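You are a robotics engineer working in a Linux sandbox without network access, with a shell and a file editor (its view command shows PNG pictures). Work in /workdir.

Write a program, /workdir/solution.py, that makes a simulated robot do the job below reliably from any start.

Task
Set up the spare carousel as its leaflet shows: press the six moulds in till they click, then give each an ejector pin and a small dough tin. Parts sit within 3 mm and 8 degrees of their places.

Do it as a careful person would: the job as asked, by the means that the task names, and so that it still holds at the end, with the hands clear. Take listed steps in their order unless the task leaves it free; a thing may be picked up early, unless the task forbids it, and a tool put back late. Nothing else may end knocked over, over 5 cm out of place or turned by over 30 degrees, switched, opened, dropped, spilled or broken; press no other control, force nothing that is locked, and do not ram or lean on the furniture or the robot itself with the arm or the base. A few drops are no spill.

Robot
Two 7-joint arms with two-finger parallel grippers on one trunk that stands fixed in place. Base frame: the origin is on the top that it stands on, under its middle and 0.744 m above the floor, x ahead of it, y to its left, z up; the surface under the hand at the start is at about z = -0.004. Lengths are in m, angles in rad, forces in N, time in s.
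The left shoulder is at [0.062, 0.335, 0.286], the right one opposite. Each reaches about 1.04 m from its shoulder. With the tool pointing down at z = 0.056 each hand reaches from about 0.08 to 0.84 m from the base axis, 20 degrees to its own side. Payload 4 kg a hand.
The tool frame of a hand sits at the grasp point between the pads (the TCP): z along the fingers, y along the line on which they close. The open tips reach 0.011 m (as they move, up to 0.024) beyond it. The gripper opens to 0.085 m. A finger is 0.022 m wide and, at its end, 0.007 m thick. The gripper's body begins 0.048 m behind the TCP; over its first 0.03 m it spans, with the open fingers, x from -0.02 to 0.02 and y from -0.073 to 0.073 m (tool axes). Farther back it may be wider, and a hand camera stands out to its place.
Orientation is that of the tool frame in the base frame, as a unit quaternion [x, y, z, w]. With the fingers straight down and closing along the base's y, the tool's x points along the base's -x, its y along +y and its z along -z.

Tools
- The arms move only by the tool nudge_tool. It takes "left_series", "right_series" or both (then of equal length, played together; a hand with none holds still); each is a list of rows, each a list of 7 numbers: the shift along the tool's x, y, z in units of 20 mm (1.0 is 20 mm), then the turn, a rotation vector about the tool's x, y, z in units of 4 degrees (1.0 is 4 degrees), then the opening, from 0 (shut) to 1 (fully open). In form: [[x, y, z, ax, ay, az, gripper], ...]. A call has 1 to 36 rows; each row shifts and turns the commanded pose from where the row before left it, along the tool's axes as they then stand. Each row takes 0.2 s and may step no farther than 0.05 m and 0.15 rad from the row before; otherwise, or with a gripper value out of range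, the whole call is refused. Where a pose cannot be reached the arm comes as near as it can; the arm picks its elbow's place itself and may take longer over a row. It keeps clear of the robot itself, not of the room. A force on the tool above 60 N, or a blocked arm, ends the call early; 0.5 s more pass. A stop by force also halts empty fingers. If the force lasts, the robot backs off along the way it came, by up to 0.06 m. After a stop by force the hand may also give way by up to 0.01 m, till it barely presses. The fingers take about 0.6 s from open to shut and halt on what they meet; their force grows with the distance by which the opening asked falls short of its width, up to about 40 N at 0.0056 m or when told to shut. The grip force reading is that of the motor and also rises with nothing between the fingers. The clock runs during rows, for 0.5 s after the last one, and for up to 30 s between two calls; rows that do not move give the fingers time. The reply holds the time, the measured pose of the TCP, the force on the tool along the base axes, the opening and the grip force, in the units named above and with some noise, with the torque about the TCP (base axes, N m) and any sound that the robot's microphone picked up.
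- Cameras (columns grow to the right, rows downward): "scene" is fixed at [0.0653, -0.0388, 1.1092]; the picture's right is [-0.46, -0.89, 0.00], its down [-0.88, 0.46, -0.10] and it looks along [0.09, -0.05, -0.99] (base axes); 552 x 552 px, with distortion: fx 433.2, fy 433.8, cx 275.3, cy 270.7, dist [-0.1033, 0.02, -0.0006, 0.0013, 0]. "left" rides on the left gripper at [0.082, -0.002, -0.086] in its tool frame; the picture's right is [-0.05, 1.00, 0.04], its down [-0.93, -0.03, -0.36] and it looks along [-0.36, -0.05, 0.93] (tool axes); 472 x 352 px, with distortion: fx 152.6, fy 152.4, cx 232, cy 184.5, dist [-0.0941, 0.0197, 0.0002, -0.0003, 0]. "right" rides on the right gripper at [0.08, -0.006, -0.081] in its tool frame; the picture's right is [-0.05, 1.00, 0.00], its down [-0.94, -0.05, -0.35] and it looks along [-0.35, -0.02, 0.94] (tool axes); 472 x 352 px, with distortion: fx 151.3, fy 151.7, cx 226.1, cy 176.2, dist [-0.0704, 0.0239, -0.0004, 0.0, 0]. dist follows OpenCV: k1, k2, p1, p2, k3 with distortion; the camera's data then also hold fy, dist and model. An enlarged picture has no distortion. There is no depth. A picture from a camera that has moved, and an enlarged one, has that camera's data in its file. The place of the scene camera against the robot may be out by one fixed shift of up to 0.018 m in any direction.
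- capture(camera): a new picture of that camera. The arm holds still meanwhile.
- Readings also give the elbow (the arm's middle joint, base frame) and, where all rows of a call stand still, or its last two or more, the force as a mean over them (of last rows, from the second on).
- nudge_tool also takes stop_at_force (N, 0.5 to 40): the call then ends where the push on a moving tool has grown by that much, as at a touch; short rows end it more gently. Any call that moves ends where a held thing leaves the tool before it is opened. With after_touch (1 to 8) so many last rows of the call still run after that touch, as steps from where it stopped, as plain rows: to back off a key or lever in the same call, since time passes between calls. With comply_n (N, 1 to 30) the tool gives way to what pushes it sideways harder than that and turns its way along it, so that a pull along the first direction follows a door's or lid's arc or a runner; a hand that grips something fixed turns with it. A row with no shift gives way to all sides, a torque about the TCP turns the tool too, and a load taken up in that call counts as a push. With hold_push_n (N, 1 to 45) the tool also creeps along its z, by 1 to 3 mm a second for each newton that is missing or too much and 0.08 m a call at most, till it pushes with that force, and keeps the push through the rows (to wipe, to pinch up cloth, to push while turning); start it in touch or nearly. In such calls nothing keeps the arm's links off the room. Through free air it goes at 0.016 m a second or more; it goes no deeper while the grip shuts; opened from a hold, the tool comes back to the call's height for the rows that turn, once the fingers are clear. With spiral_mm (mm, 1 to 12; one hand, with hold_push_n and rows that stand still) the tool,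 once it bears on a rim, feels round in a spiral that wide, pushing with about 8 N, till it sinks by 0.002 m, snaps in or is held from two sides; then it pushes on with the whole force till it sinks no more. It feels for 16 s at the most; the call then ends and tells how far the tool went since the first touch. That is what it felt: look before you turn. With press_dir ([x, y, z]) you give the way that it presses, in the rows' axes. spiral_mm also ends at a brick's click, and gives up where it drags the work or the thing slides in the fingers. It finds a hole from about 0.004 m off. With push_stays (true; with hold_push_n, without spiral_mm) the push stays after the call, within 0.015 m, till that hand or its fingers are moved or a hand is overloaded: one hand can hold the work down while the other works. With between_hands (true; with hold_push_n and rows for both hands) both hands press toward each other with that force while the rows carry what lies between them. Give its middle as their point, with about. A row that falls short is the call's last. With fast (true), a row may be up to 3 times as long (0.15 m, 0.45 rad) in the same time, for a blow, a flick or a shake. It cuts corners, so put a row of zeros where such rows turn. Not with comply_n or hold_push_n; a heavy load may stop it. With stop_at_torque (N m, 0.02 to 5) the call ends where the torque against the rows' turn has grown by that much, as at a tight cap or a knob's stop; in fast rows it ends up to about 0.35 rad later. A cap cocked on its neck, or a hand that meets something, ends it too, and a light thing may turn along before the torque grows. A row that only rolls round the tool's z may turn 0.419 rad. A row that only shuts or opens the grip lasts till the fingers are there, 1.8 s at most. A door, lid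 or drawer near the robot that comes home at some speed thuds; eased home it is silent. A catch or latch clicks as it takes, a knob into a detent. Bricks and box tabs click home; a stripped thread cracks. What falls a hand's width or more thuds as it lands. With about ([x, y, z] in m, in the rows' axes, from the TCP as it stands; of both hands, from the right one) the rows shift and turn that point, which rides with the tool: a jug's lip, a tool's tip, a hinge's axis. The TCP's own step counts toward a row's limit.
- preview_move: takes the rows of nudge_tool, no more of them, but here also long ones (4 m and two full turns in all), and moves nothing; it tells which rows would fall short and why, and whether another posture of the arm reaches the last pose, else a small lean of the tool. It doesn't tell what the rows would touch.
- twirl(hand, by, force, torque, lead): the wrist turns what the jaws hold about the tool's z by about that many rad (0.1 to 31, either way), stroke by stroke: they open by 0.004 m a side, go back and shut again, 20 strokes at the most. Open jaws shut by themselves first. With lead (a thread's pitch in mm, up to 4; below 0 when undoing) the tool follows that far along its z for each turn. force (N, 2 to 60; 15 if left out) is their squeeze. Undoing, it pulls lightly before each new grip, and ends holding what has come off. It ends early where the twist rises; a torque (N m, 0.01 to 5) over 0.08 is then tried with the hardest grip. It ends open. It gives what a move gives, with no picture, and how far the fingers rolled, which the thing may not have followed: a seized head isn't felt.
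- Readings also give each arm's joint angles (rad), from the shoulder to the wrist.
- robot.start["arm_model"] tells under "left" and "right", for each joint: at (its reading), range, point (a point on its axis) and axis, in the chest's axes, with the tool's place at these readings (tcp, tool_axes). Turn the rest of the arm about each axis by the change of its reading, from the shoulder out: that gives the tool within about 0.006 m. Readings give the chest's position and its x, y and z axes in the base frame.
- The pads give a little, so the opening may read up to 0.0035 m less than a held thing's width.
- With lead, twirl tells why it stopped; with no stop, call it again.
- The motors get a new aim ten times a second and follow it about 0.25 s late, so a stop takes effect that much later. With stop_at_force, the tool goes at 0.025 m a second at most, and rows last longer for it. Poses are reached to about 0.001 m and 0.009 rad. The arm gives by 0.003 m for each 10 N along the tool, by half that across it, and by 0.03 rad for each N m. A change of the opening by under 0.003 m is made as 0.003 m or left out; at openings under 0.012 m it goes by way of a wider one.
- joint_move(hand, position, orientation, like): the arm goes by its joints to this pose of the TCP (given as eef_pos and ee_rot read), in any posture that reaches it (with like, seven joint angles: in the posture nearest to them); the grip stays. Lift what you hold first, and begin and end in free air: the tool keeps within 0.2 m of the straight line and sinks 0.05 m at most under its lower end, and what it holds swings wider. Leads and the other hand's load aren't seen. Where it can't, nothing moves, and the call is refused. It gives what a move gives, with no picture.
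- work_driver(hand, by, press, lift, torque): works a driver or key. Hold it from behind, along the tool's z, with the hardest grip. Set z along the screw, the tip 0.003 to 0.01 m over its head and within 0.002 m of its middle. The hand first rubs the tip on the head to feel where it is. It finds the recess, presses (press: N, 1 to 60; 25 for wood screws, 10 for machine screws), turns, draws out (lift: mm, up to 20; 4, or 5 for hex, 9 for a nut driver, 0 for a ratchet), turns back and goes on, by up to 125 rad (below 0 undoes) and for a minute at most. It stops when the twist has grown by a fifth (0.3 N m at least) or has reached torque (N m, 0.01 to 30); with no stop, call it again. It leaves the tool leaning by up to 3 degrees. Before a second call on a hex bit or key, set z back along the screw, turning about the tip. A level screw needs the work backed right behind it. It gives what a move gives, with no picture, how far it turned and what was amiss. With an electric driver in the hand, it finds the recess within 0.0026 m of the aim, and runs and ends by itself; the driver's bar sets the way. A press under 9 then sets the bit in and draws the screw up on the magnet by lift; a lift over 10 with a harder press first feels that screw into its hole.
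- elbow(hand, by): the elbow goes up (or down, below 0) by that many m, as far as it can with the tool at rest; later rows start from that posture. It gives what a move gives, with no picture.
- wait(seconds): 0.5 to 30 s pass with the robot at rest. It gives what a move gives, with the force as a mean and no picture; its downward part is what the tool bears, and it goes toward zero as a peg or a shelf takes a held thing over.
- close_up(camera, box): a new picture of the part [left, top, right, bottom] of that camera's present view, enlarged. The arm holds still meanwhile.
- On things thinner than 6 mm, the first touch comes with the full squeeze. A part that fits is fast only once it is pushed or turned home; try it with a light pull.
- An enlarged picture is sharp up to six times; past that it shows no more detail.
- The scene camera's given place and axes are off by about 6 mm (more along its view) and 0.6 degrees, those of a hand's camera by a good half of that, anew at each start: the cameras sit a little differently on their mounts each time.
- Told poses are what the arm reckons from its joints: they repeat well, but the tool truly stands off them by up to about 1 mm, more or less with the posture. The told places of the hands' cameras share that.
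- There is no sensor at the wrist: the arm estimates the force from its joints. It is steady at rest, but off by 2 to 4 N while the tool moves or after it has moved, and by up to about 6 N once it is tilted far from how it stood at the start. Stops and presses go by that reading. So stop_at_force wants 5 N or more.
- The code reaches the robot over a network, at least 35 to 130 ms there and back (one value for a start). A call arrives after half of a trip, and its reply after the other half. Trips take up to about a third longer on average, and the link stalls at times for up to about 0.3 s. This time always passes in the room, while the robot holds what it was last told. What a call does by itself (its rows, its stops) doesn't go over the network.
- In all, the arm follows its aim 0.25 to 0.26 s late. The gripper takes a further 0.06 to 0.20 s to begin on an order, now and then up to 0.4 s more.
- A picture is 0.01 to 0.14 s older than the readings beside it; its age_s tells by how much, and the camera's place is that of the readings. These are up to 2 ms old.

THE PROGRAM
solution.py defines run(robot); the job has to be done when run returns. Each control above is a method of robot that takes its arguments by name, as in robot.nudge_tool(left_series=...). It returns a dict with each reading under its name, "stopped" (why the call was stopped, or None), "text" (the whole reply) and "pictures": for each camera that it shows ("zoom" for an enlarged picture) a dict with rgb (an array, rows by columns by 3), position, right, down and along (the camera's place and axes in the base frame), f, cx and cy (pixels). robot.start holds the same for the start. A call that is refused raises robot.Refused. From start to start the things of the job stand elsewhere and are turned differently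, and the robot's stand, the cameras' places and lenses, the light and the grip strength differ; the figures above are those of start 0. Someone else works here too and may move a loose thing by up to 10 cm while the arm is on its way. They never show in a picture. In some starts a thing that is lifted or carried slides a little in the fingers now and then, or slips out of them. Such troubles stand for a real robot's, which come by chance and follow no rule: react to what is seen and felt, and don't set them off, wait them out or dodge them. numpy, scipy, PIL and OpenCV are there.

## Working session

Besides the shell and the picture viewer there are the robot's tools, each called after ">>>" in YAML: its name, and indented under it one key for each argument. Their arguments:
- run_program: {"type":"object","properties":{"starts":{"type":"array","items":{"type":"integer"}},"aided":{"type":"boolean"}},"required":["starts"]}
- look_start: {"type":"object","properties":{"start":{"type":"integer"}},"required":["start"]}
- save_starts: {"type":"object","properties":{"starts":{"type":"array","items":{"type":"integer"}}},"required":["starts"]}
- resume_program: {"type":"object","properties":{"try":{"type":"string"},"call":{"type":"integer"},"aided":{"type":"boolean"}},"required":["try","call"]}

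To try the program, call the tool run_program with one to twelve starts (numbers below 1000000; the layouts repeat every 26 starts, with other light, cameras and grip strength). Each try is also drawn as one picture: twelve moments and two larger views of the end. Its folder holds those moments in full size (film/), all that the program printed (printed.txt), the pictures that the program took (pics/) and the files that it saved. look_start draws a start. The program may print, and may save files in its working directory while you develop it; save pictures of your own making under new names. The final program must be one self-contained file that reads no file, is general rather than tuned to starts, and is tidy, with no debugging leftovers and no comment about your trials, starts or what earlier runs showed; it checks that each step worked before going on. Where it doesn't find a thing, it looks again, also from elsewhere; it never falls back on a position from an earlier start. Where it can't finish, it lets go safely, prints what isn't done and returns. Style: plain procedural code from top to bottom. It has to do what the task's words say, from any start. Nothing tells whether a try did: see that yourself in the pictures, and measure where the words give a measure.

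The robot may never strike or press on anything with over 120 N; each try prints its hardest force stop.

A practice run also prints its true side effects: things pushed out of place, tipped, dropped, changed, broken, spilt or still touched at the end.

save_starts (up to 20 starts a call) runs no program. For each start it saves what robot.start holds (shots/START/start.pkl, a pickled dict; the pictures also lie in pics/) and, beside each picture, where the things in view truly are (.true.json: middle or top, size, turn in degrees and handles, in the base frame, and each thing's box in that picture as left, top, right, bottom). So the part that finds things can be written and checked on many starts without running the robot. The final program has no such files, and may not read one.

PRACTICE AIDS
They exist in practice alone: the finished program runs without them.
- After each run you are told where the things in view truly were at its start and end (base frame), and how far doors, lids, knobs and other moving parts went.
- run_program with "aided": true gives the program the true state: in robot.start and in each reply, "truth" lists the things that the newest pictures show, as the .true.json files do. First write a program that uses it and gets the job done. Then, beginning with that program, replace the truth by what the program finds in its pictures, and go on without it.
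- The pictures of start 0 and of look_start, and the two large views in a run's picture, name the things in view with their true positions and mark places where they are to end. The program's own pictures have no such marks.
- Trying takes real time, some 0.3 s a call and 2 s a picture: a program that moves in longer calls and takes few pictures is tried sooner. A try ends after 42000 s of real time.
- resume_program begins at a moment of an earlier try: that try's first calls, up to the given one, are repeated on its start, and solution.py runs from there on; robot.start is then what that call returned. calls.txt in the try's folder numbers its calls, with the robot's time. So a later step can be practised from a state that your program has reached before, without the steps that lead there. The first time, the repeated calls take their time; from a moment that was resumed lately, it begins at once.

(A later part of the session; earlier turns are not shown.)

```bash
cd /workdir; cat dev/p1_head.py dev/p2_vision.py
```

```text
"""Set up the spare carousel: six moulds pressed in, then a pin in each, then a tin in each.

The hand cameras map the bench and are checked against the carousel's seats. Each part is
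looked at before it is taken, again in the fingers, and once more in its place.
"""
from functools import lru_cache
from itertools import product
from types import SimpleNamespace

import cv2
import numpy as np
from scipy.ndimage import uniform_filter
from scipy.optimize import least_squares, linear_sum_assignment
from scipy.spatial.transform import Rotation

UP = np.array([0.0, 0.0, 1.0])

# The kit at scale 1. Profiles are half cross-sections: radius and height from the top, in mm.
KINDS = ("mould", "pin", "tin")
PROFILES = {
    "mould": [(23.7, 0), (26.65, 0), (28.1, -1.45), (28.1, -24), (17.6, -24), (17.6, -33.1), (4.4, -33.1),
              (4.4, -18.2), (7.8, -15.3), (11.95, -15.3), (11.95, -9.8), (16.95, -9.8)],
    "pin": [(0, 0), (10.85, 0), (11.3, -0.45), (11.3, -4.9), (3.8, -4.9), (3.8, -35), (1.9, -37), (0, -37)],
    "tin": [(0, -3), (23.3, 0), (25.45, 0), (0, -16.6)],
    "seat": [(18.45, 0), (100, 0), (100, -13.8), (5.45, -13.8), (5.45, -8.05), (18.4, -8.05)],
}
RIM_RADII = {"mould": (0.0237, 0.0275), "pin": (0.0112,), "tin": (0.0232, 0.0256)}
WIDTH = {"mould": 0.0552, "pin": 0.0228, "tin": 0.0511}
HEIGHT = {"mould": 0.0332, "pin": 0.037, "tin": 0.0166}
SEATED_TOP = {"seat": 0.0, "mould": 0.0253, "pin": 0.0152, "tin": 0.0322}
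SEAT_CIRCLE = 0.0825
DISC_RADIUS = 0.119
DISC_TOP = 0.0447
TRAY_TOP = 0.004

# The robot. Columns are upright cylinders: x, y, radius and top.
SIDE = {"right": 1, "left": -1}
SHOULDER = {"right": np.array([0.0602, -0.33, 0.2859]), "left": np.array([0.0602, 0.33, 0.2859])}
UPPER_ARM, FOREARM, WRIST_TO_TOOL = 0.4208, 0.3143, 0.3095
LOWEST_JOINTS = np.array([-3.0, -2.1, -3.0, 0.2, -2.9, -1.95, -2.7])
HIGHEST_JOINTS = np.array([3.0, 2.1, 3.0, 2.49, 2.9, 1.95, 2.7])
FULL_OPENING = 0.085
TRUNK_COLUMNS = [(0, 0, 0.053, 0.06), (0.033, 0, 0.036, 0.11), (-0.08, 0, 0.04, 0.125), (-0.03, 0, 0.032, 0.22),
                 (-0.06, 0, 0.032, 0.36), (-0.09, 0, 0.032, 0.5), (-0.13, 0, 0.05, 1.0),
                 (0.06, 0.33, 0.052, 0.35), (0.06, -0.33, 0.052, 0.35)]
SURVEY_HEIGHT = 0.37

# Grips: how far under its top a part is pinched, how far the finger tips reach past that,
# and by how much the jaws are asked to shut beyond its width.
PINCH = {"mould": 0.0075, "pin": 0.0025, "tin": 0.0005}
BITE = {"mould": 0.0055, "pin": 0.006, "tin": 0.005}
SQUEEZE = {"mould": 0.012, "pin": 0.008, "tin": 0.003}
JAW_ROOM = 0.015
LEANS = np.radians([0, -12, 12, -22, 22, -32, 32])
LIFT = 0.1


def unit(vectors):
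    return vectors / np.maximum(np.linalg.norm(vectors, axis=-1, keepdims=True), 1e-12)


def apart(first, second):
    """Distance as seen from above."""
    return np.linalg.norm(np.asarray(first)[..., :2] - np.asarray(second)[..., :2], axis=-1)


def level(angles):
    """Level unit vectors at these angles from the x axis."""
    return np.stack([np.cos(angles), np.sin(angles), np.zeros_like(angles, float)], -1)


def around(middle, radius):
    """Twelve points on a level circle."""
    return middle + radius * level(np.arange(12) * np.pi / 6)


# ---------------------------------------------------------------- pictures

def as_picture(data, hand=None):
    """A picture with its camera, in the form that the functions below use."""
    axes = np.column_stack([data["right"], data["down"], data["along"]])
    axes = Rotation.from_matrix(axes).as_matrix()
    place = np.array(data["position"], float)
    return SimpleNamespace(
        rgb=np.ascontiguousarray(data["rgb"], np.uint8), hand=hand, edges={},
        told=(place, axes), place=place, axes=axes,
        focal=np.array([data["f"], data.get("fy", data["f"])], float),
        middle=np.array([data["cx"], data["cy"]], float),
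        dist=np.array(data.get("dist", np.zeros(5)), float))


def correct(pic, error):
    """Apply a mounting error (shift and rotation vector, camera axes) to a picture's camera."""
    place, axes = pic.told
    pic.place = place + axes @ error[:3]
    pic.axes = axes @ Rotation.from_rotvec(error[3:]).as_matrix()
    return pic


def project(pic, points):
    """Pixels of points in the base frame; far outside the picture for what is behind it."""
    local = (points - pic.place) @ pic.axes
    flat = local[..., :2] / np.maximum(local[..., 2:], 1e-3)
    square = np.minimum((flat ** 2).sum(-1, keepdims=True), 16.0)
    pixels = pic.middle + pic.focal * flat * (1 + pic.dist[0] * square + pic.dist[1] * square ** 2)
    return np.where(square < 9.0, pixels, -1e3)


def rays(pic, pixels):
    """Unit directions of pixels in the base frame."""
    flat = ((np.asarray(pixels, float) - pic.middle) / pic.focal).reshape(-1, 1, 2)
    flat = cv2.undistortPointsIter(flat, np.eye(3), pic.dist, None, None,
                                   (cv2.TERM_CRITERIA_COUNT, 30, 0))[:, 0]
    return unit(np.column_stack([flat, np.ones(len(flat))]) @ pic.axes.T)


def on_level(pic, pixels, height):
    """Where the rays of pixels meet a level plane."""
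    directions = rays(pic, pixels)
    return pic.place + directions * (height - pic.place[2]) / np.minimum(directions[:, 2:], -0.1)


def sample(image, pixels):
    """Interpolated values of an image at an array (rows, columns, 2) of pixels; 0 outside."""
    return cv2.remap(image, pixels.astype(np.float32), None, cv2.INTER_LINEAR)


def in_view(pic, points, margin=0):
    pixels = project(pic, points)
    size = np.array(pic.rgb.shape[1::-1]) - 1
    return ((pixels >= margin) & (pixels <= size - margin)).all(-1)


def level_grid(centre, half, step):
    """A square of points on the level plane through centre."""
    offsets = np.arange(-half, half + step / 2, step)
    x, y = np.meshgrid(offsets, offsets)
    return np.asarray(centre) + np.stack([x, y, 0 * x], -1)


def edge_field(rgb, floor=1.0):
    """Edge directions as doubled angles, of length near 1 on any clear edge, faint or strong."""
    smooth = cv2.GaussianBlur(rgb.astype(np.float32), (0, 0), 0.9)
    gx = cv2.Sobel(smooth, -1, 1, 0, scale=0.125)
    gy = cv2.Sobel(smooth, -1, 0, 1, scale=0.125)
    power = (gx * gx + gy * gy).mean(-1)
    norm = cv2.dilate(power, np.ones((3, 3))) + floor + 2 * np.quantile(power, 0.3)
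    return np.stack([(gx * gx - gy * gy).mean(-1), (2 * gx * gy).mean(-1)], -1) / norm[..., None]


def edge_support(pic, points, tangents, blur=0):
    """For rows of model edge points: how well the picture shows an edge along each, up to 1."""
    if 0 not in pic.edges:
        pic.edges[0] = edge_field(pic.rgb)
    if blur not in pic.edges:
        pic.edges[blur] = cv2.GaussianBlur(pic.edges[0], (0, 0), blur)
    pixels = project(pic, points)
    along = unit(project(pic, points + 1e-4 * tangents) - pixels)
    field = sample(pic.edges[blur], pixels)
    return (field[..., 0] * (along[..., 1] ** 2 - along[..., 0] ** 2)
            - field[..., 1] * 2 * along[..., 0] * along[..., 1])


# ---------------------------------------------------------------- round things in pictures

@lru_cache(maxsize=None)
def visible_edges(kind, degrees, distance):
    """Edge points and tangents of a round thing, seen from its +x side, so far off its axis."""
    profile = np.array(PROFILES[kind], float)
    solid = np.zeros((500, 1400), np.uint8)
    cv2.fillPoly(solid, [np.round(profile * [10, -10] + [0, 50]).astype(np.int32)], 1)
    solid = cv2.erode(solid, np.ones((3, 3), np.uint8))
    eye = distance * np.array([np.sin(np.radians(degrees)), 0, np.cos(np.radians(degrees))])
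    points, tangents = [], []
    for (radius, height), (next_radius, next_height) in zip(profile, np.roll(profile, -1, 0)):
        if not 0 < radius < 50:
            continue
        angles = np.linspace(0, 2 * np.pi, 16 + 2 * int(radius), endpoint=False)
        points += [[radius * np.cos(a), radius * np.sin(a), height] for a in angles]
        tangents += [[-np.sin(a), np.cos(a), 0] for a in angles]
        if radius == next_radius and next_height < height and eye[0] > 1.5 * radius:
            near = radius * radius / eye[0]
            for h in np.arange(next_height + 1, height - 0.5, 1.5 * distance / eye[0]):
                points += [[near, side * np.sqrt(radius ** 2 - near ** 2), h] for side in (-1, 1)]
                tangents += [[0, 0, 1]] * 2
    points, tangents = np.array(points), np.array(tangents)
    sight = points[:, None] + unit(eye - points)[:, None] * np.arange(0.5, 60, 0.5)[:, None]
    cells = np.stack([10 * np.hypot(sight[..., 0], sight[..., 1]), 50 - 10 * sight[..., 2]], -1)
    seen = ~sample(solid, np.round(cells)).any(1)
    return points[seen] / 1000, tangents[seen]


def match(pic, kind, scale, tops, axes, view, blur=0):
    """The share of a round thing's edges that the picture shows, for each of some poses."""
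    points, tangents = visible_edges(kind, *view)
    tops, axes = np.broadcast_arrays(np.atleast_2d(tops), np.atleast_2d(axes))
    across = unit(np.cross(axes, pic.place - tops + 1e-7))
    frames = np.stack([np.cross(across, axes), across, axes], 1)
    return edge_support(pic, tops[:, None] + scale * points @ frames, tangents @ frames, blur).mean(1)


def view_of(pic, top, axis):
    """Angle off a thing's axis (degrees) and distance (mm) of the camera, coarsely."""
    sight = pic.place - top
    degrees = np.degrees(np.arccos(np.clip(unit(sight) @ axis, -1, 1)))
    return 3 * round(degrees / 3), 30 * max(3, round(np.linalg.norm(sight) / 0.03))


def climb(score, start, steps, rounds):
    """Pattern search for the highest score; score takes rows of parameters."""
    best, steps = np.array(start, float), np.array(steps, float)
    moves = np.array(list(product(*[(0, -1, 1) if step else (0,) for step in steps])))
    moves = moves[np.abs(moves).sum(1) <= 3]
    for _ in range(60):
        values = score(best + moves * steps)
        best = best + moves[values.argmax()] * steps
        if values.argmax() == 0:
            steps, rounds = steps / 2, rounds - 1
            if rounds == 0:
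                break
    return best, values.max()


def fit_upright(pic, kind, scale, guess, reach):
    """The middle of the top of an upright round thing at the height of guess, and its match."""
    pixel = (guess - pic.place) @ pic.axes[:, 2] / pic.focal[0]
    step = max(1.5 * pixel, 0.0008, reach / 30)
    tops = level_grid(guess, reach, step).reshape(-1, 3)
    rough = match(pic, kind, scale, tops, UP, view_of(pic, guess, UP), round(0.5 * step / pixel))
    found = []
    for _ in range(4):
        start = tops[rough.argmax()]
        rough[np.linalg.norm(tops - start, axis=1) < 1.5 * step] = -1
        view = view_of(pic, start, UP)
        found.append(climb(lambda rows: match(pic, kind, scale, rows, UP, view),
                           start, [step / 2, step / 2, 0], 4))
    return max(found, key=lambda item: item[1])


def fit_pose(pic, kind, scale, tops, axes):
    """Top, axis and match of a round thing that is near one of these poses."""
    def poses(rows):
        return top + rows[..., :3] @ shifts, unit(axis + rows[..., 3:] @ tilts)

    tops, axes = np.broadcast_arrays(np.atleast_2d(tops), np.atleast_2d(axes))
    rough = match(pic, kind, scale, tops, axes, view_of(pic, tops.mean(0), unit(axes.mean(0))), 2)
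    found = []
    for index in np.argsort(-rough)[:4]:
        top, axis = tops[index], axes[index]
        for blur, step in ((2, 2.0), (0, 1.0)):
            sight, view = top - pic.place, view_of(pic, top, axis)
            across = unit(np.cross(axis, sight + 1e-7))
            shifts = np.array([across * np.linalg.norm(sight), np.cross(across, sight), 4 * sight]) / pic.focal[0]
            tilts = 0.02 * np.array([across, np.cross(across, axis)])
            best, share = climb(lambda rows: match(pic, kind, scale, *poses(rows), view, blur),
                                np.zeros(5), [step] * 5, 2 if blur else 3)
            top, axis = poses(best)
        found.append((top, axis, share))
    return max(found, key=lambda item: item[2])


def ring_map(pic, grid, radii):
    """For each point of a level grid: how complete the circles of these radii around it are."""
    step = grid[0, 1, 0] - grid[0, 0, 0]
    middle = grid.mean((0, 1))
    shrink = step * pic.focal[0] / np.linalg.norm(middle - pic.place)
    rgb = cv2.GaussianBlur(pic.rgb, (0, 0), 0.35 * shrink) if shrink > 1.5 else pic.rgb
    top = cv2.remap(rgb, project(pic, grid).astype(np.float32), None, cv2.INTER_CUBIC,
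                    borderMode=cv2.BORDER_REPLICATE)
    field = edge_field(top, 0.5) * in_view(pic, grid, 1)[..., None]
    size = int(max(radii) / step) + 2
    y, x = np.mgrid[-size:size + 1, -size:size + 1]
    ring = sum(np.maximum(0, 1 - abs(np.hypot(x, y) - radius / step)) for radius in radii)
    kernel = ring / ring.sum() * np.exp(2j * np.arctan2(y, x))
    return cv2.filter2D(field[..., 0], -1, kernel.real) + cv2.filter2D(field[..., 1], -1, kernel.imag)


def right_colour(pic, kind, top):
    """Dough is yellow; moulds and pins are grey, and the head of a pin is plain."""
    face = np.float32(sample(pic.rgb, project(pic, level_grid(top, 0.24 * WIDTH[kind], 0.001)))).reshape(-1, 3)
    red, green, blue = colour = np.median(face, 0)
    if kind == "tin":
        return blue < 0.7 * green and 0.5 * red < green < 1.15 * red
    return colour.min() > 0.62 * colour.max() and (kind == "mould" or face.std(0).mean() < 0.1 * colour.mean())


def upright_parts(pic, kind, scale, height):
    """All upright parts of a kind, with their tops at this height, that a picture shows."""
    size = np.array(pic.rgb.shape[1::-1])
    middle, *corners = on_level(pic, size * np.array([(0.5, 0.5), (0, 0), (0, 1), (1, 0), (1, 1)]), height)
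    grid = level_grid(middle, min(np.abs(corners - middle).max(), 0.3), 0.0012)
    rings = ring_map(pic, grid, scale * np.array(RIM_RADII[kind]))
    guesses = grid[(rings == cv2.dilate(rings, np.ones((15, 15)))) & (rings > 0.3)]
    fits = [fit_upright(pic, kind, scale, guess, 0.003) for guess in guesses
            if in_view(pic, around(guess, WIDTH[kind] / 2)).all() and right_colour(pic, kind, guess)]
    return [SimpleNamespace(kind=kind, top=top, axis=UP, share=share) for top, share in fits if share > 0.38]


# ---------------------------------------------------------------- the carousel in pictures

def find_disc(pics):
    """The rough middle of the orange disc, where these pictures agree on it, and their agreement."""
    grid = level_grid([0.3, 0, DISC_TOP], 1.2, 0.005)
    orange, seen = np.zeros(grid.shape[:2]), np.full(grid.shape[:2], 0.5)
    for pic in pics:
        hue, saturation, value = cv2.split(cv2.cvtColor(pic.rgb, cv2.COLOR_RGB2HSV))
        pixels = project(pic, grid)
        orange += sample(np.float32((hue > 4) & (hue < 32) & (saturation > 110) & (value > 70)), pixels)
        seen += sample(np.float32(value > 55), pixels)
    radius = np.hypot(*np.mgrid[-33:34, -33:34]) * 0.005 / DISC_RADIUS
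    inside, around = radius < 0.95, (radius > 1.1) & (radius < 1.35)
    score = cv2.filter2D(orange / seen, -1, inside / inside.sum() - around / around.sum())
    return grid[np.unravel_index(score.argmax(), score.shape)], score.max()


def seat_places(middle, turn, scale):
    """The six seats of a disc (or of discs at rows of places)."""
    return middle[..., None, :] + SEAT_CIRCLE * scale * level(turn + np.arange(6) * np.pi / 3)


def sight_seats(pic, middle, reach):
    """The pixels of the empty seats in a picture of the whole disc."""
    grid = level_grid(middle, DISC_RADIUS + reach, 0.0012)
    rings = np.max([ring_map(pic, grid, [radius]) for radius in (0.0175, 0.019, 0.0205, 0.022)], 0)
    rings = cv2.dilate(rings, np.ones((5, 5)))
    middles = level_grid(middle, reach, 0.002).reshape(-1, 3)
    best = (-1, None, None)
    for turn, scale in product(np.radians(np.arange(0, 60, 2)), np.arange(0.88, 1.17, 0.02)):
        seats = seat_places(middles, turn, scale)
        score = sample(rings, (seats - grid[0, 0])[..., :2] / 0.0012).mean(1)
        best = max(best, (score.max(), seats[score.argmax()], scale), key=lambda item: item[0])
    _, seats, scale = best
    for reach in (0.005, 0.001):
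        fits = [fit_upright(pic, "seat", scale, seat, reach) for seat in seats]
        seats = np.array([top for top, _ in fits])
        good = np.array([share > 0.35 for _, share in fits])
        sides = np.linalg.norm(seats - np.roll(seats, 1, 0), axis=1)[good & np.roll(good, 1)]
        scale = sides.mean() / SEAT_CIRCLE if len(sides) else scale
    return project(pic, seats[good])


def adjust_camera(sightings, height, height_doubt):
    """The camera's mounting error and the disc that best explain the seats seen from several sides.

    Gives the error and the middle, turn and scale of the disc.
    """
    def misses(x):
        seats = seat_places(x[6:9], x[9], x[10])
        points = np.vstack([on_level(correct(pic, x[:6]), pixels, x[8]) for pic, pixels in sightings])
        return (points - seats[apart(points[:, None], seats).argmin(1)])[:, :2].ravel()

    def residuals(x):
        return np.r_[misses(x) / 0.0005, x[:3] / 0.008, x[3:6] / 0.01, (x[8] - height) / height_doubt]

    first = on_level(*max(sightings, key=lambda item: len(item[1])), height)[:, :2]
    middle = np.linalg.lstsq(np.c_[2 * first, np.ones(len(first))], (first ** 2).sum(1), rcond=None)[0][:2]
    spoke = first[0] - middle
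    start = np.r_[np.zeros(6), middle, height, np.arctan2(spoke[1], spoke[0]), np.linalg.norm(spoke) / SEAT_CIRCLE]
    x = least_squares(residuals, start, loss="soft_l1", f_scale=2.0, x_scale=0.01).x
    return x[:6], x[6:9], x[9], x[10]


# ---------------------------------------------------------------- the bench in pictures

def raised_points(pics, bench):
    """Points above the bench on which three pictures agree that were taken at one height."""
    def mean(image):
        return cv2.blur(image, (7, 7))

    def deviation(image):
        return np.sqrt(np.maximum(mean(image * image) - mean(image) ** 2, 0) + 1.0)

    eye, step = pics[0].place, 0.0025
    grid = level_grid([*eye[:2], bench], 0.6, step)
    flats = [sample(np.float32(pic.rgb.mean(-1)), project(pic, grid)) for pic in pics]
    zooms = 1 + np.arange(-0.15, 1.3, 0.014) * np.linspace(1, 1.9, 104)
    scores = np.ones((len(zooms), *grid.shape[:2]), np.float32)
    first, first_mean, first_deviation = flats[0], mean(flats[0]), deviation(flats[0])
    for (index, zoom), (pic, flat) in product(enumerate(zooms), zip(pics[1:], flats[1:])):
        moved = cv2.warpAffine(flat, np.c_[np.eye(2), (pic.place - eye)[:2] * (zoom - 1) / step], flat.shape)
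        likeness = (mean(first * moved) - first_mean * mean(moved)) / (first_deviation * deviation(moved))
        scores[index] = np.minimum(scores[index], likeness)
    best, peak = scores.argmax(0), scores.max(0)
    scores[abs(zooms[:, None, None] - zooms[best]) < 0.13] = -1
    inside = np.all([in_view(pic, grid, 12) for pic in pics], 0)
    sure = inside & (peak > 0.88) & (1 - scores.max(0) > 2.5 * (1 - peak) + 0.03) & (first_deviation > 3)
    points = eye + (grid[sure] - eye) / zooms[best[sure], None]
    return points[points[:, 2] > bench + 0.016]


def cloud_columns(clouds):
    """Thin columns up to those points of some clouds that are dense, or that a second cloud confirms."""
    cell, low, shape = 0.01, np.array([-0.3, -1.5, -0.05]), (150, 300, 45)
    bounds = np.c_[low, low + cell * np.array(shape)]
    nearby = np.array([uniform_filter(np.float32(np.histogramdd(cloud, shape, bounds)[0]), 3) * 27 for cloud in clouds])
    real = ((nearby > 7.5).sum(0) >= 2) | (nearby.sum(0) > 250)
    points = np.vstack(clouds)
    points = points[((points > bounds[:, 0]) & (points < bounds[:, 1])).all(1)]
    cells = ((points - low) / cell).astype(int)
    points, cells = points[real[tuple(cells.T)]], cells[real[tuple(cells.T)]]
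    keys = cells[:, 0] * shape[1] + cells[:, 1]
    order = np.argsort(keys)
    groups = np.split(points[order], np.flatnonzero(np.diff(keys[order])) + 1)
    return np.reshape([(*group[:, :2].mean(0), 0.003, np.quantile(group[:, 2], 0.8))
                       for group in groups if len(group) >= 6], (-1, 4))
```

```bash
cd /workdir; cat dev/p3_arm.py dev/p4_move.py
```

```text
# ---------------------------------------------------------------- a model of the arms

def pointing(heading, lean=0.0):
    """Tool axes for fingers that point down, with the camera toward heading and the tips leant that way."""
    heading, lean = np.broadcast_arrays(heading, lean)
    return Rotation.from_euler("ZY", np.stack([heading + np.pi, lean + np.pi], -1)).as_matrix()


def bearing_of(hand, place):
    offset = place - SHOULDER[hand]
    return np.arctan2(offset[..., 1], offset[..., 0])


def posture(hand, place, axes):
    """Joint angles with the elbow straight up, for a pose of the tool or for rows of poses."""
    wrist = place - WRIST_TO_TOOL * axes[..., 2]
    bearing = bearing_of(hand, wrist)
    out, up = apart(wrist, SHOULDER[hand]), wrist[..., 2] - SHOULDER[hand][2]
    bend = np.arccos(np.clip((out ** 2 + up ** 2 - UPPER_ARM ** 2 - FOREARM ** 2) / (2 * UPPER_ARM * FOREARM), -1, 1))
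    pitch = np.arctan2(out, up) - np.arctan2(FOREARM * np.sin(bend), UPPER_ARM + FOREARM * np.cos(bend))
    forearm = Rotation.from_euler("ZY", np.stack([bearing, pitch + bend], -1))
    local = forearm.inv().as_matrix() @ (axes * [-1, -1, 1])
    roll = np.arctan(local[..., 1, 2] / (local[..., 0, 2] + 1e-9))
    rest = Rotation.from_rotvec(-roll[..., None] * UP).as_matrix() @ local
    flex, spin = np.arctan2(rest[..., 0, 2], rest[..., 2, 2]), np.arctan2(rest[..., 1, 0], rest[..., 1, 1])
    side = SIDE[hand]
    return np.stack([side * bearing, pitch, 0 * pitch, bend, -side * roll, flex, -side * spin], -1)


def within_limits(joints):
    return ((joints > LOWEST_JOINTS) & (joints < HIGHEST_JOINTS)).all(-1)


def links(hand, joints):
    """Elbow, wrist, tool place and tool axes for rows of joint angles."""
    side = SIDE[hand]
    angles = np.atleast_2d(joints) * [side, 1, -side, 1, -side, 1, -side]
    upper = Rotation.from_euler("ZY", angles[:, :2])
    forearm = upper * Rotation.from_euler("ZY", angles[:, 2:4])
    axes = (forearm * Rotation.from_euler("ZYZ", angles[:, 4:])).as_matrix() * [-1, -1, 1]
    elbow = SHOULDER[hand] + UPPER_ARM * upper.apply(UP)
    wrist = elbow + FOREARM * forearm.apply(UP)
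    return elbow, wrist, wrist + WRIST_TO_TOOL * axes[..., 2], axes


def tip_reach(opening):
    """How far the finger tips reach beyond the tool's point."""
    return np.interp(opening, [0, 0.022, 0.04, 0.0545, 0.07, 0.085], [0.024, 0.0237, 0.0224, 0.0201, 0.0162, 0.0107])


def hand_spheres(opening):
    """The hand as spheres in the tool frame: x, y, z, radius and the room wanted around each."""
    half, tip = opening / 2, tip_reach(opening)
    finger = np.array([(0.007, half + 0.004, tip - 0.004, 0.005, 0.01), (-0.007, half + 0.004, tip - 0.004, 0.005, 0.01),
                       (0, half + 0.005, tip - 0.019, 0.012, 0.01), (0, half + 0.012, tip - 0.037, 0.015, 0.012),
                       (0, half + 0.017, tip - 0.055, 0.018, 0.015), (0, 0.05, -0.07, 0.023, 0.02),
                       (0.055, 0.025, -0.152, 0.035, 0.04)])
    body = [(0, 0, -0.095, 0.042, 0.025), (-0.04, 0, -0.09, 0.026, 0.03), (0.087, 0, -0.097, 0.032, 0.04)]
    body += [(0, 0, z, 0.05, 0.04) for z in (-0.15, -0.2, -0.25, -0.31)]
    return np.vstack([finger, finger * [1, -1, 1, 1, 1], body])


def arm_spheres(hand, joints, spheres):
    """Middles (for each row of joints), radii and wanted room of the hand's spheres and the arm's."""
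    elbow, wrist, place, axes = links(hand, joints)
    arm = [elbow + share * (wrist - elbow) for share in (0, 0.25, 0.5, 0.75)]
    arm += [elbow + share * (SHOULDER[hand] - elbow) for share in (0.2, 0.4)]
    middles = np.hstack([place[:, None] + spheres[:, :3] @ axes.transpose(0, 2, 1), np.stack(arm, 1)])
    return middles, np.r_[spheres[:, 3], [0.06] * len(arm)], np.r_[spheres[:, 4], [0.04] * len(arm)]


def crowding(hand, joints, spheres, columns):
    """For each row of joints and each sphere: 0 with all the room it wants, 1 where it meets a column."""
    middles, radii, wanted = arm_spheres(hand, joints, spheres)
    result = np.zeros(middles.shape[:2])
    for index, points in enumerate(middles.transpose(1, 0, 2)):
        margin, centre = radii[index] + wanted[index], points.mean(0)
        near = columns[(columns[:, 3] > points[:, 2].min() - margin)
                       & (apart(columns, centre) - columns[:, 2] < apart(points, centre).max() + margin)]
        beside, above = apart(points[:, None], near) - near[:, 2], points[:, 2:] - near[:, 3]
        gaps = np.hypot(beside.clip(0), above.clip(0)) + np.maximum(beside, above).clip(None, 0)
        result[:, index] = (margin - gaps.min(1, initial=margin)) / wanted[index]
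    return result


def obstacles(job, hand, other_joints, but=None):
    """All that a hand has to keep clear of, as columns, but for one loose part or one seat's parts."""
    middles, radii, _ = arm_spheres(other_hand(hand), other_joints, hand_spheres(FULL_OPENING))
    columns = TRUNK_COLUMNS + [(x, y, radius, 1.0) for (x, y, _), radius in zip(middles[0], radii)]
    x, y, top = job.middle
    columns += [(x, y, 9.0, bench_height(job)), (x, y, DISC_RADIUS * job.scale, top), (x, y, 0.017, top + 0.012)]
    columns += [(*seat[:2], 0.029 * job.scale, top + SEATED_TOP["tin" if count == 3 else "mould"] * job.scale)
                for index, (seat, count) in enumerate(zip(job.seats, job.filled)) if count and index != but]
    columns += [(*part.top[:2], WIDTH[part.kind] * job.scale / 2 + 0.002, part.top[2])
                for part in job.loose if part is not but]
    return np.vstack([columns, job.clutter])


def other_hand(hand):
    return "left" if hand == "right" else "right"


def bench_height(job):
    return job.middle[2] - DISC_TOP * job.scale


def parking_pose(job, hand):
    """An arm folded up, and swung outward as far as it takes to leave the work to the other one."""
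    for bearing in SIDE[hand] * np.radians(np.arange(45, -86, -10)):
        place = SHOULDER[hand] * [1, 1, 0] + 0.3 * level(bearing) + SURVEY_HEIGHT * UP
        if apart(place, job.middle) > 0.85:
            break
    return place, pointing(bearing)


def detours(hand, joints):
    """A posture, and others with the tool raised above it or drawn toward the middle of its reach."""
    _, _, place, axes = links(hand, joints)
    inward = (0.38 - apart(place, SHOULDER[hand])) * level(bearing_of(hand, place))
    top = max(SURVEY_HEIGHT - place[0, 2], 0)
    places = np.vstack([place + share * inward + rise * UP for share, rise in
                        ((0, 0.05), (0.2, 0.1), (0.6, 0.03), (1, 0.06), (0, top), (1, top), (1.3, top))])
    others = posture(hand, places, axes)
    return [joints, *others[within_limits(others)]]


def route(hand, start, goal, spheres, columns):
    """The shortest way by the joints that is no tighter than its ends, as postures; None if all collide."""
    allowed = np.maximum(crowding(hand, [start, goal], spheres, columns).max(0), 0.3) + 0.1
    ways = [np.array([start, first, second, goal]) for first in detours(hand, start) for second in detours(hand, goal)]
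    best, least = None, 0.6
    for way in sorted(ways, key=lambda way: np.abs(np.diff(way, axis=0)).sum()):
        steps = [np.linspace(a, b, 2 + int(np.abs((b - a) * [4, 4, 4, 3, 2, 2, 1]).max() / 0.2))
                 for a, b in zip(way, way[1:])]
        excess = (crowding(hand, np.vstack(steps), spheres, columns) - allowed).max()
        if excess < least:
            best, least = way, excess
        if least <= 0:
            break
    return best


# ---------------------------------------------------------------- moving and looking

def command(job, control, **arguments):
    """Use a control, keep its readings and note a click; True unless it was stopped."""
    job.now = control(**arguments)
    heard = job.now["text"].partition("heard:")[2]
    job.clicked = job.clicked or "snap" in heard or "click" in heard
    return not job.now["stopped"]


def tool_pose(readings, hand):
    return np.array(readings[hand + "_eef_pos"]), Rotation.from_quat(readings[hand + "_ee_rot"]).as_matrix()


def nudge(job, hand, rows, **options):
    """Play rows of shifts (m) and turns (rad) in the tool's axes, with the jaws as last set."""
    series = [[*(row[:3] / 0.02), *(np.degrees(row[3:]) / 4), job.opening[hand] / FULL_OPENING] for row in rows]
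    return command(job, job.robot.nudge_tool, **{hand + "_series": np.array(series).tolist()}, **options)


def set_jaws(job, hand, opening):
    opening = float(np.clip(opening, 0, FULL_OPENING))
    if opening != job.opening[hand]:
        job.opening[hand] = opening
        nudge(job, hand, np.zeros((2, 6)))


def slide(job, hand, place, axes=None, step=0.02, **options):
    """A short straight move; True unless it was stopped."""
    here, turned = tool_pose(job.now, hand)
    spin = np.zeros(3) if axes is None else Rotation.from_matrix(turned.T @ axes).as_rotvec()
    count = min(1 + int(max(np.linalg.norm(place - here) / step, np.linalg.norm(spin) / 0.08)), 36)
    frames = turned @ Rotation.from_rotvec(np.outer(np.arange(count), spin / count)).as_matrix()
    return nudge(job, hand, np.c_[(place - here) @ frames, np.tile(spin, (count, 1))] / count, **options)


def lower(job, hand, place, axes, force, step=0.004):
    """Go toward a pose till something is met twice at the same height; how far above the pose that is."""
    height = np.inf
    for _ in range(4):
        free = slide(job, hand, place, axes, step, stop_at_force=force)
        before, height = height, job.now[hand + "_eef_pos"][2] - place[2]
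        if free or before - height < 0.001:
            break
    return height


def rise(job, hand, by):
    return slide(job, hand, tool_pose(job.now, hand)[0] + by * UP)


def travel(job, hand, place, axes):
    """Go to a pose in free air by a clear way; True if the tool got there."""
    goal = posture(hand, place, axes)
    start = np.array(job.now[hand + "_joint angles"])
    spheres = hand_spheres(job.now[hand + "_opening"])
    if job.held and job.held.hand == hand:
        spheres = np.vstack([spheres, (0, 0, 0.03, 0.03, 0.015)])
    columns = obstacles(job, hand, job.now[other_hand(hand) + "_joint angles"])
    way = route(hand, start, goal, spheres, columns) if within_limits(goal) else None
    if way is None:
        return False
    job.parked.discard(hand)
    for first, second in zip(way, way[1:]):
        legs = int(np.ceil(np.abs((second - first) * [1, 1, 0.2, 0.7, 0.2, 0.2, 0.2]).max()))
        for joints in np.linspace(first, second, legs + 1)[1:]:
            _, _, places, frames = links(hand, joints)
            try:
                if not command(job, job.robot.joint_move, hand=hand, position=places[0].tolist(),
                               orientation=Rotation.from_matrix(frames[0]).as_quat().tolist(), like=joints.tolist()):
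                    return False
            except job.robot.Refused:
                return False
    return np.linalg.norm(tool_pose(job.now, hand)[0] - place) < 0.01


def park(job, hand):
    if hand not in job.parked and travel(job, hand, *parking_pose(job, hand)):
        job.parked.add(hand)


def capture(job, hand):
    picture = as_picture(job.robot.capture(camera=hand)["pictures"][hand], hand)
    return correct(picture, job.camera_error.get(hand, np.zeros(6)))


def look(job, hand, points):
    """An enlarged picture from a hand's camera that takes in these points."""
    view = as_picture(job.robot.start["pictures"][hand])
    (first_place, first_axes), (place, axes) = tool_pose(job.robot.start, hand), tool_pose(job.now, hand)
    view.place, view.axes = place + axes @ first_axes.T @ (view.place - first_place), axes @ first_axes.T @ view.axes
    size = np.array(view.rgb.shape[1::-1])
    pixels = project(view, np.reshape(points, (-1, 3))).clip(0, size)
    half = size * max((np.ptp(pixels, axis=0) / size).max(), 1 / 6) / 2
    middle = np.clip((pixels.min(0) + pixels.max(0)) / 2, half, size - half)
    box = np.round(np.r_[middle - half, middle + half]).astype(int).tolist()
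    picture = as_picture(job.robot.close_up(camera=hand, box=box)["pictures"]["zoom"], hand)
    return correct(picture, job.camera_error.get(hand, np.zeros(6)))


def view_from_above(job, hand, target, radius, height, turn, aside=0.0):
    """Move over a target, as far as the arm's reach allows, and take its picture; None if it can't."""
    heading = bearing_of(hand, target) + turn
    wish = target - 0.025 * level(heading) + aside * level(heading + np.pi / 2)
    out = np.clip(apart(wish, SHOULDER[hand]), 0.27, 0.58) * level(bearing_of(hand, wish))
    park(job, other_hand(hand))
    if not travel(job, hand, SHOULDER[hand] * [1, 1, 0] + out + height * UP, pointing(heading)):
        return None
    set_jaws(job, hand, FULL_OPENING)
    return look(job, hand, around(target, radius))
```

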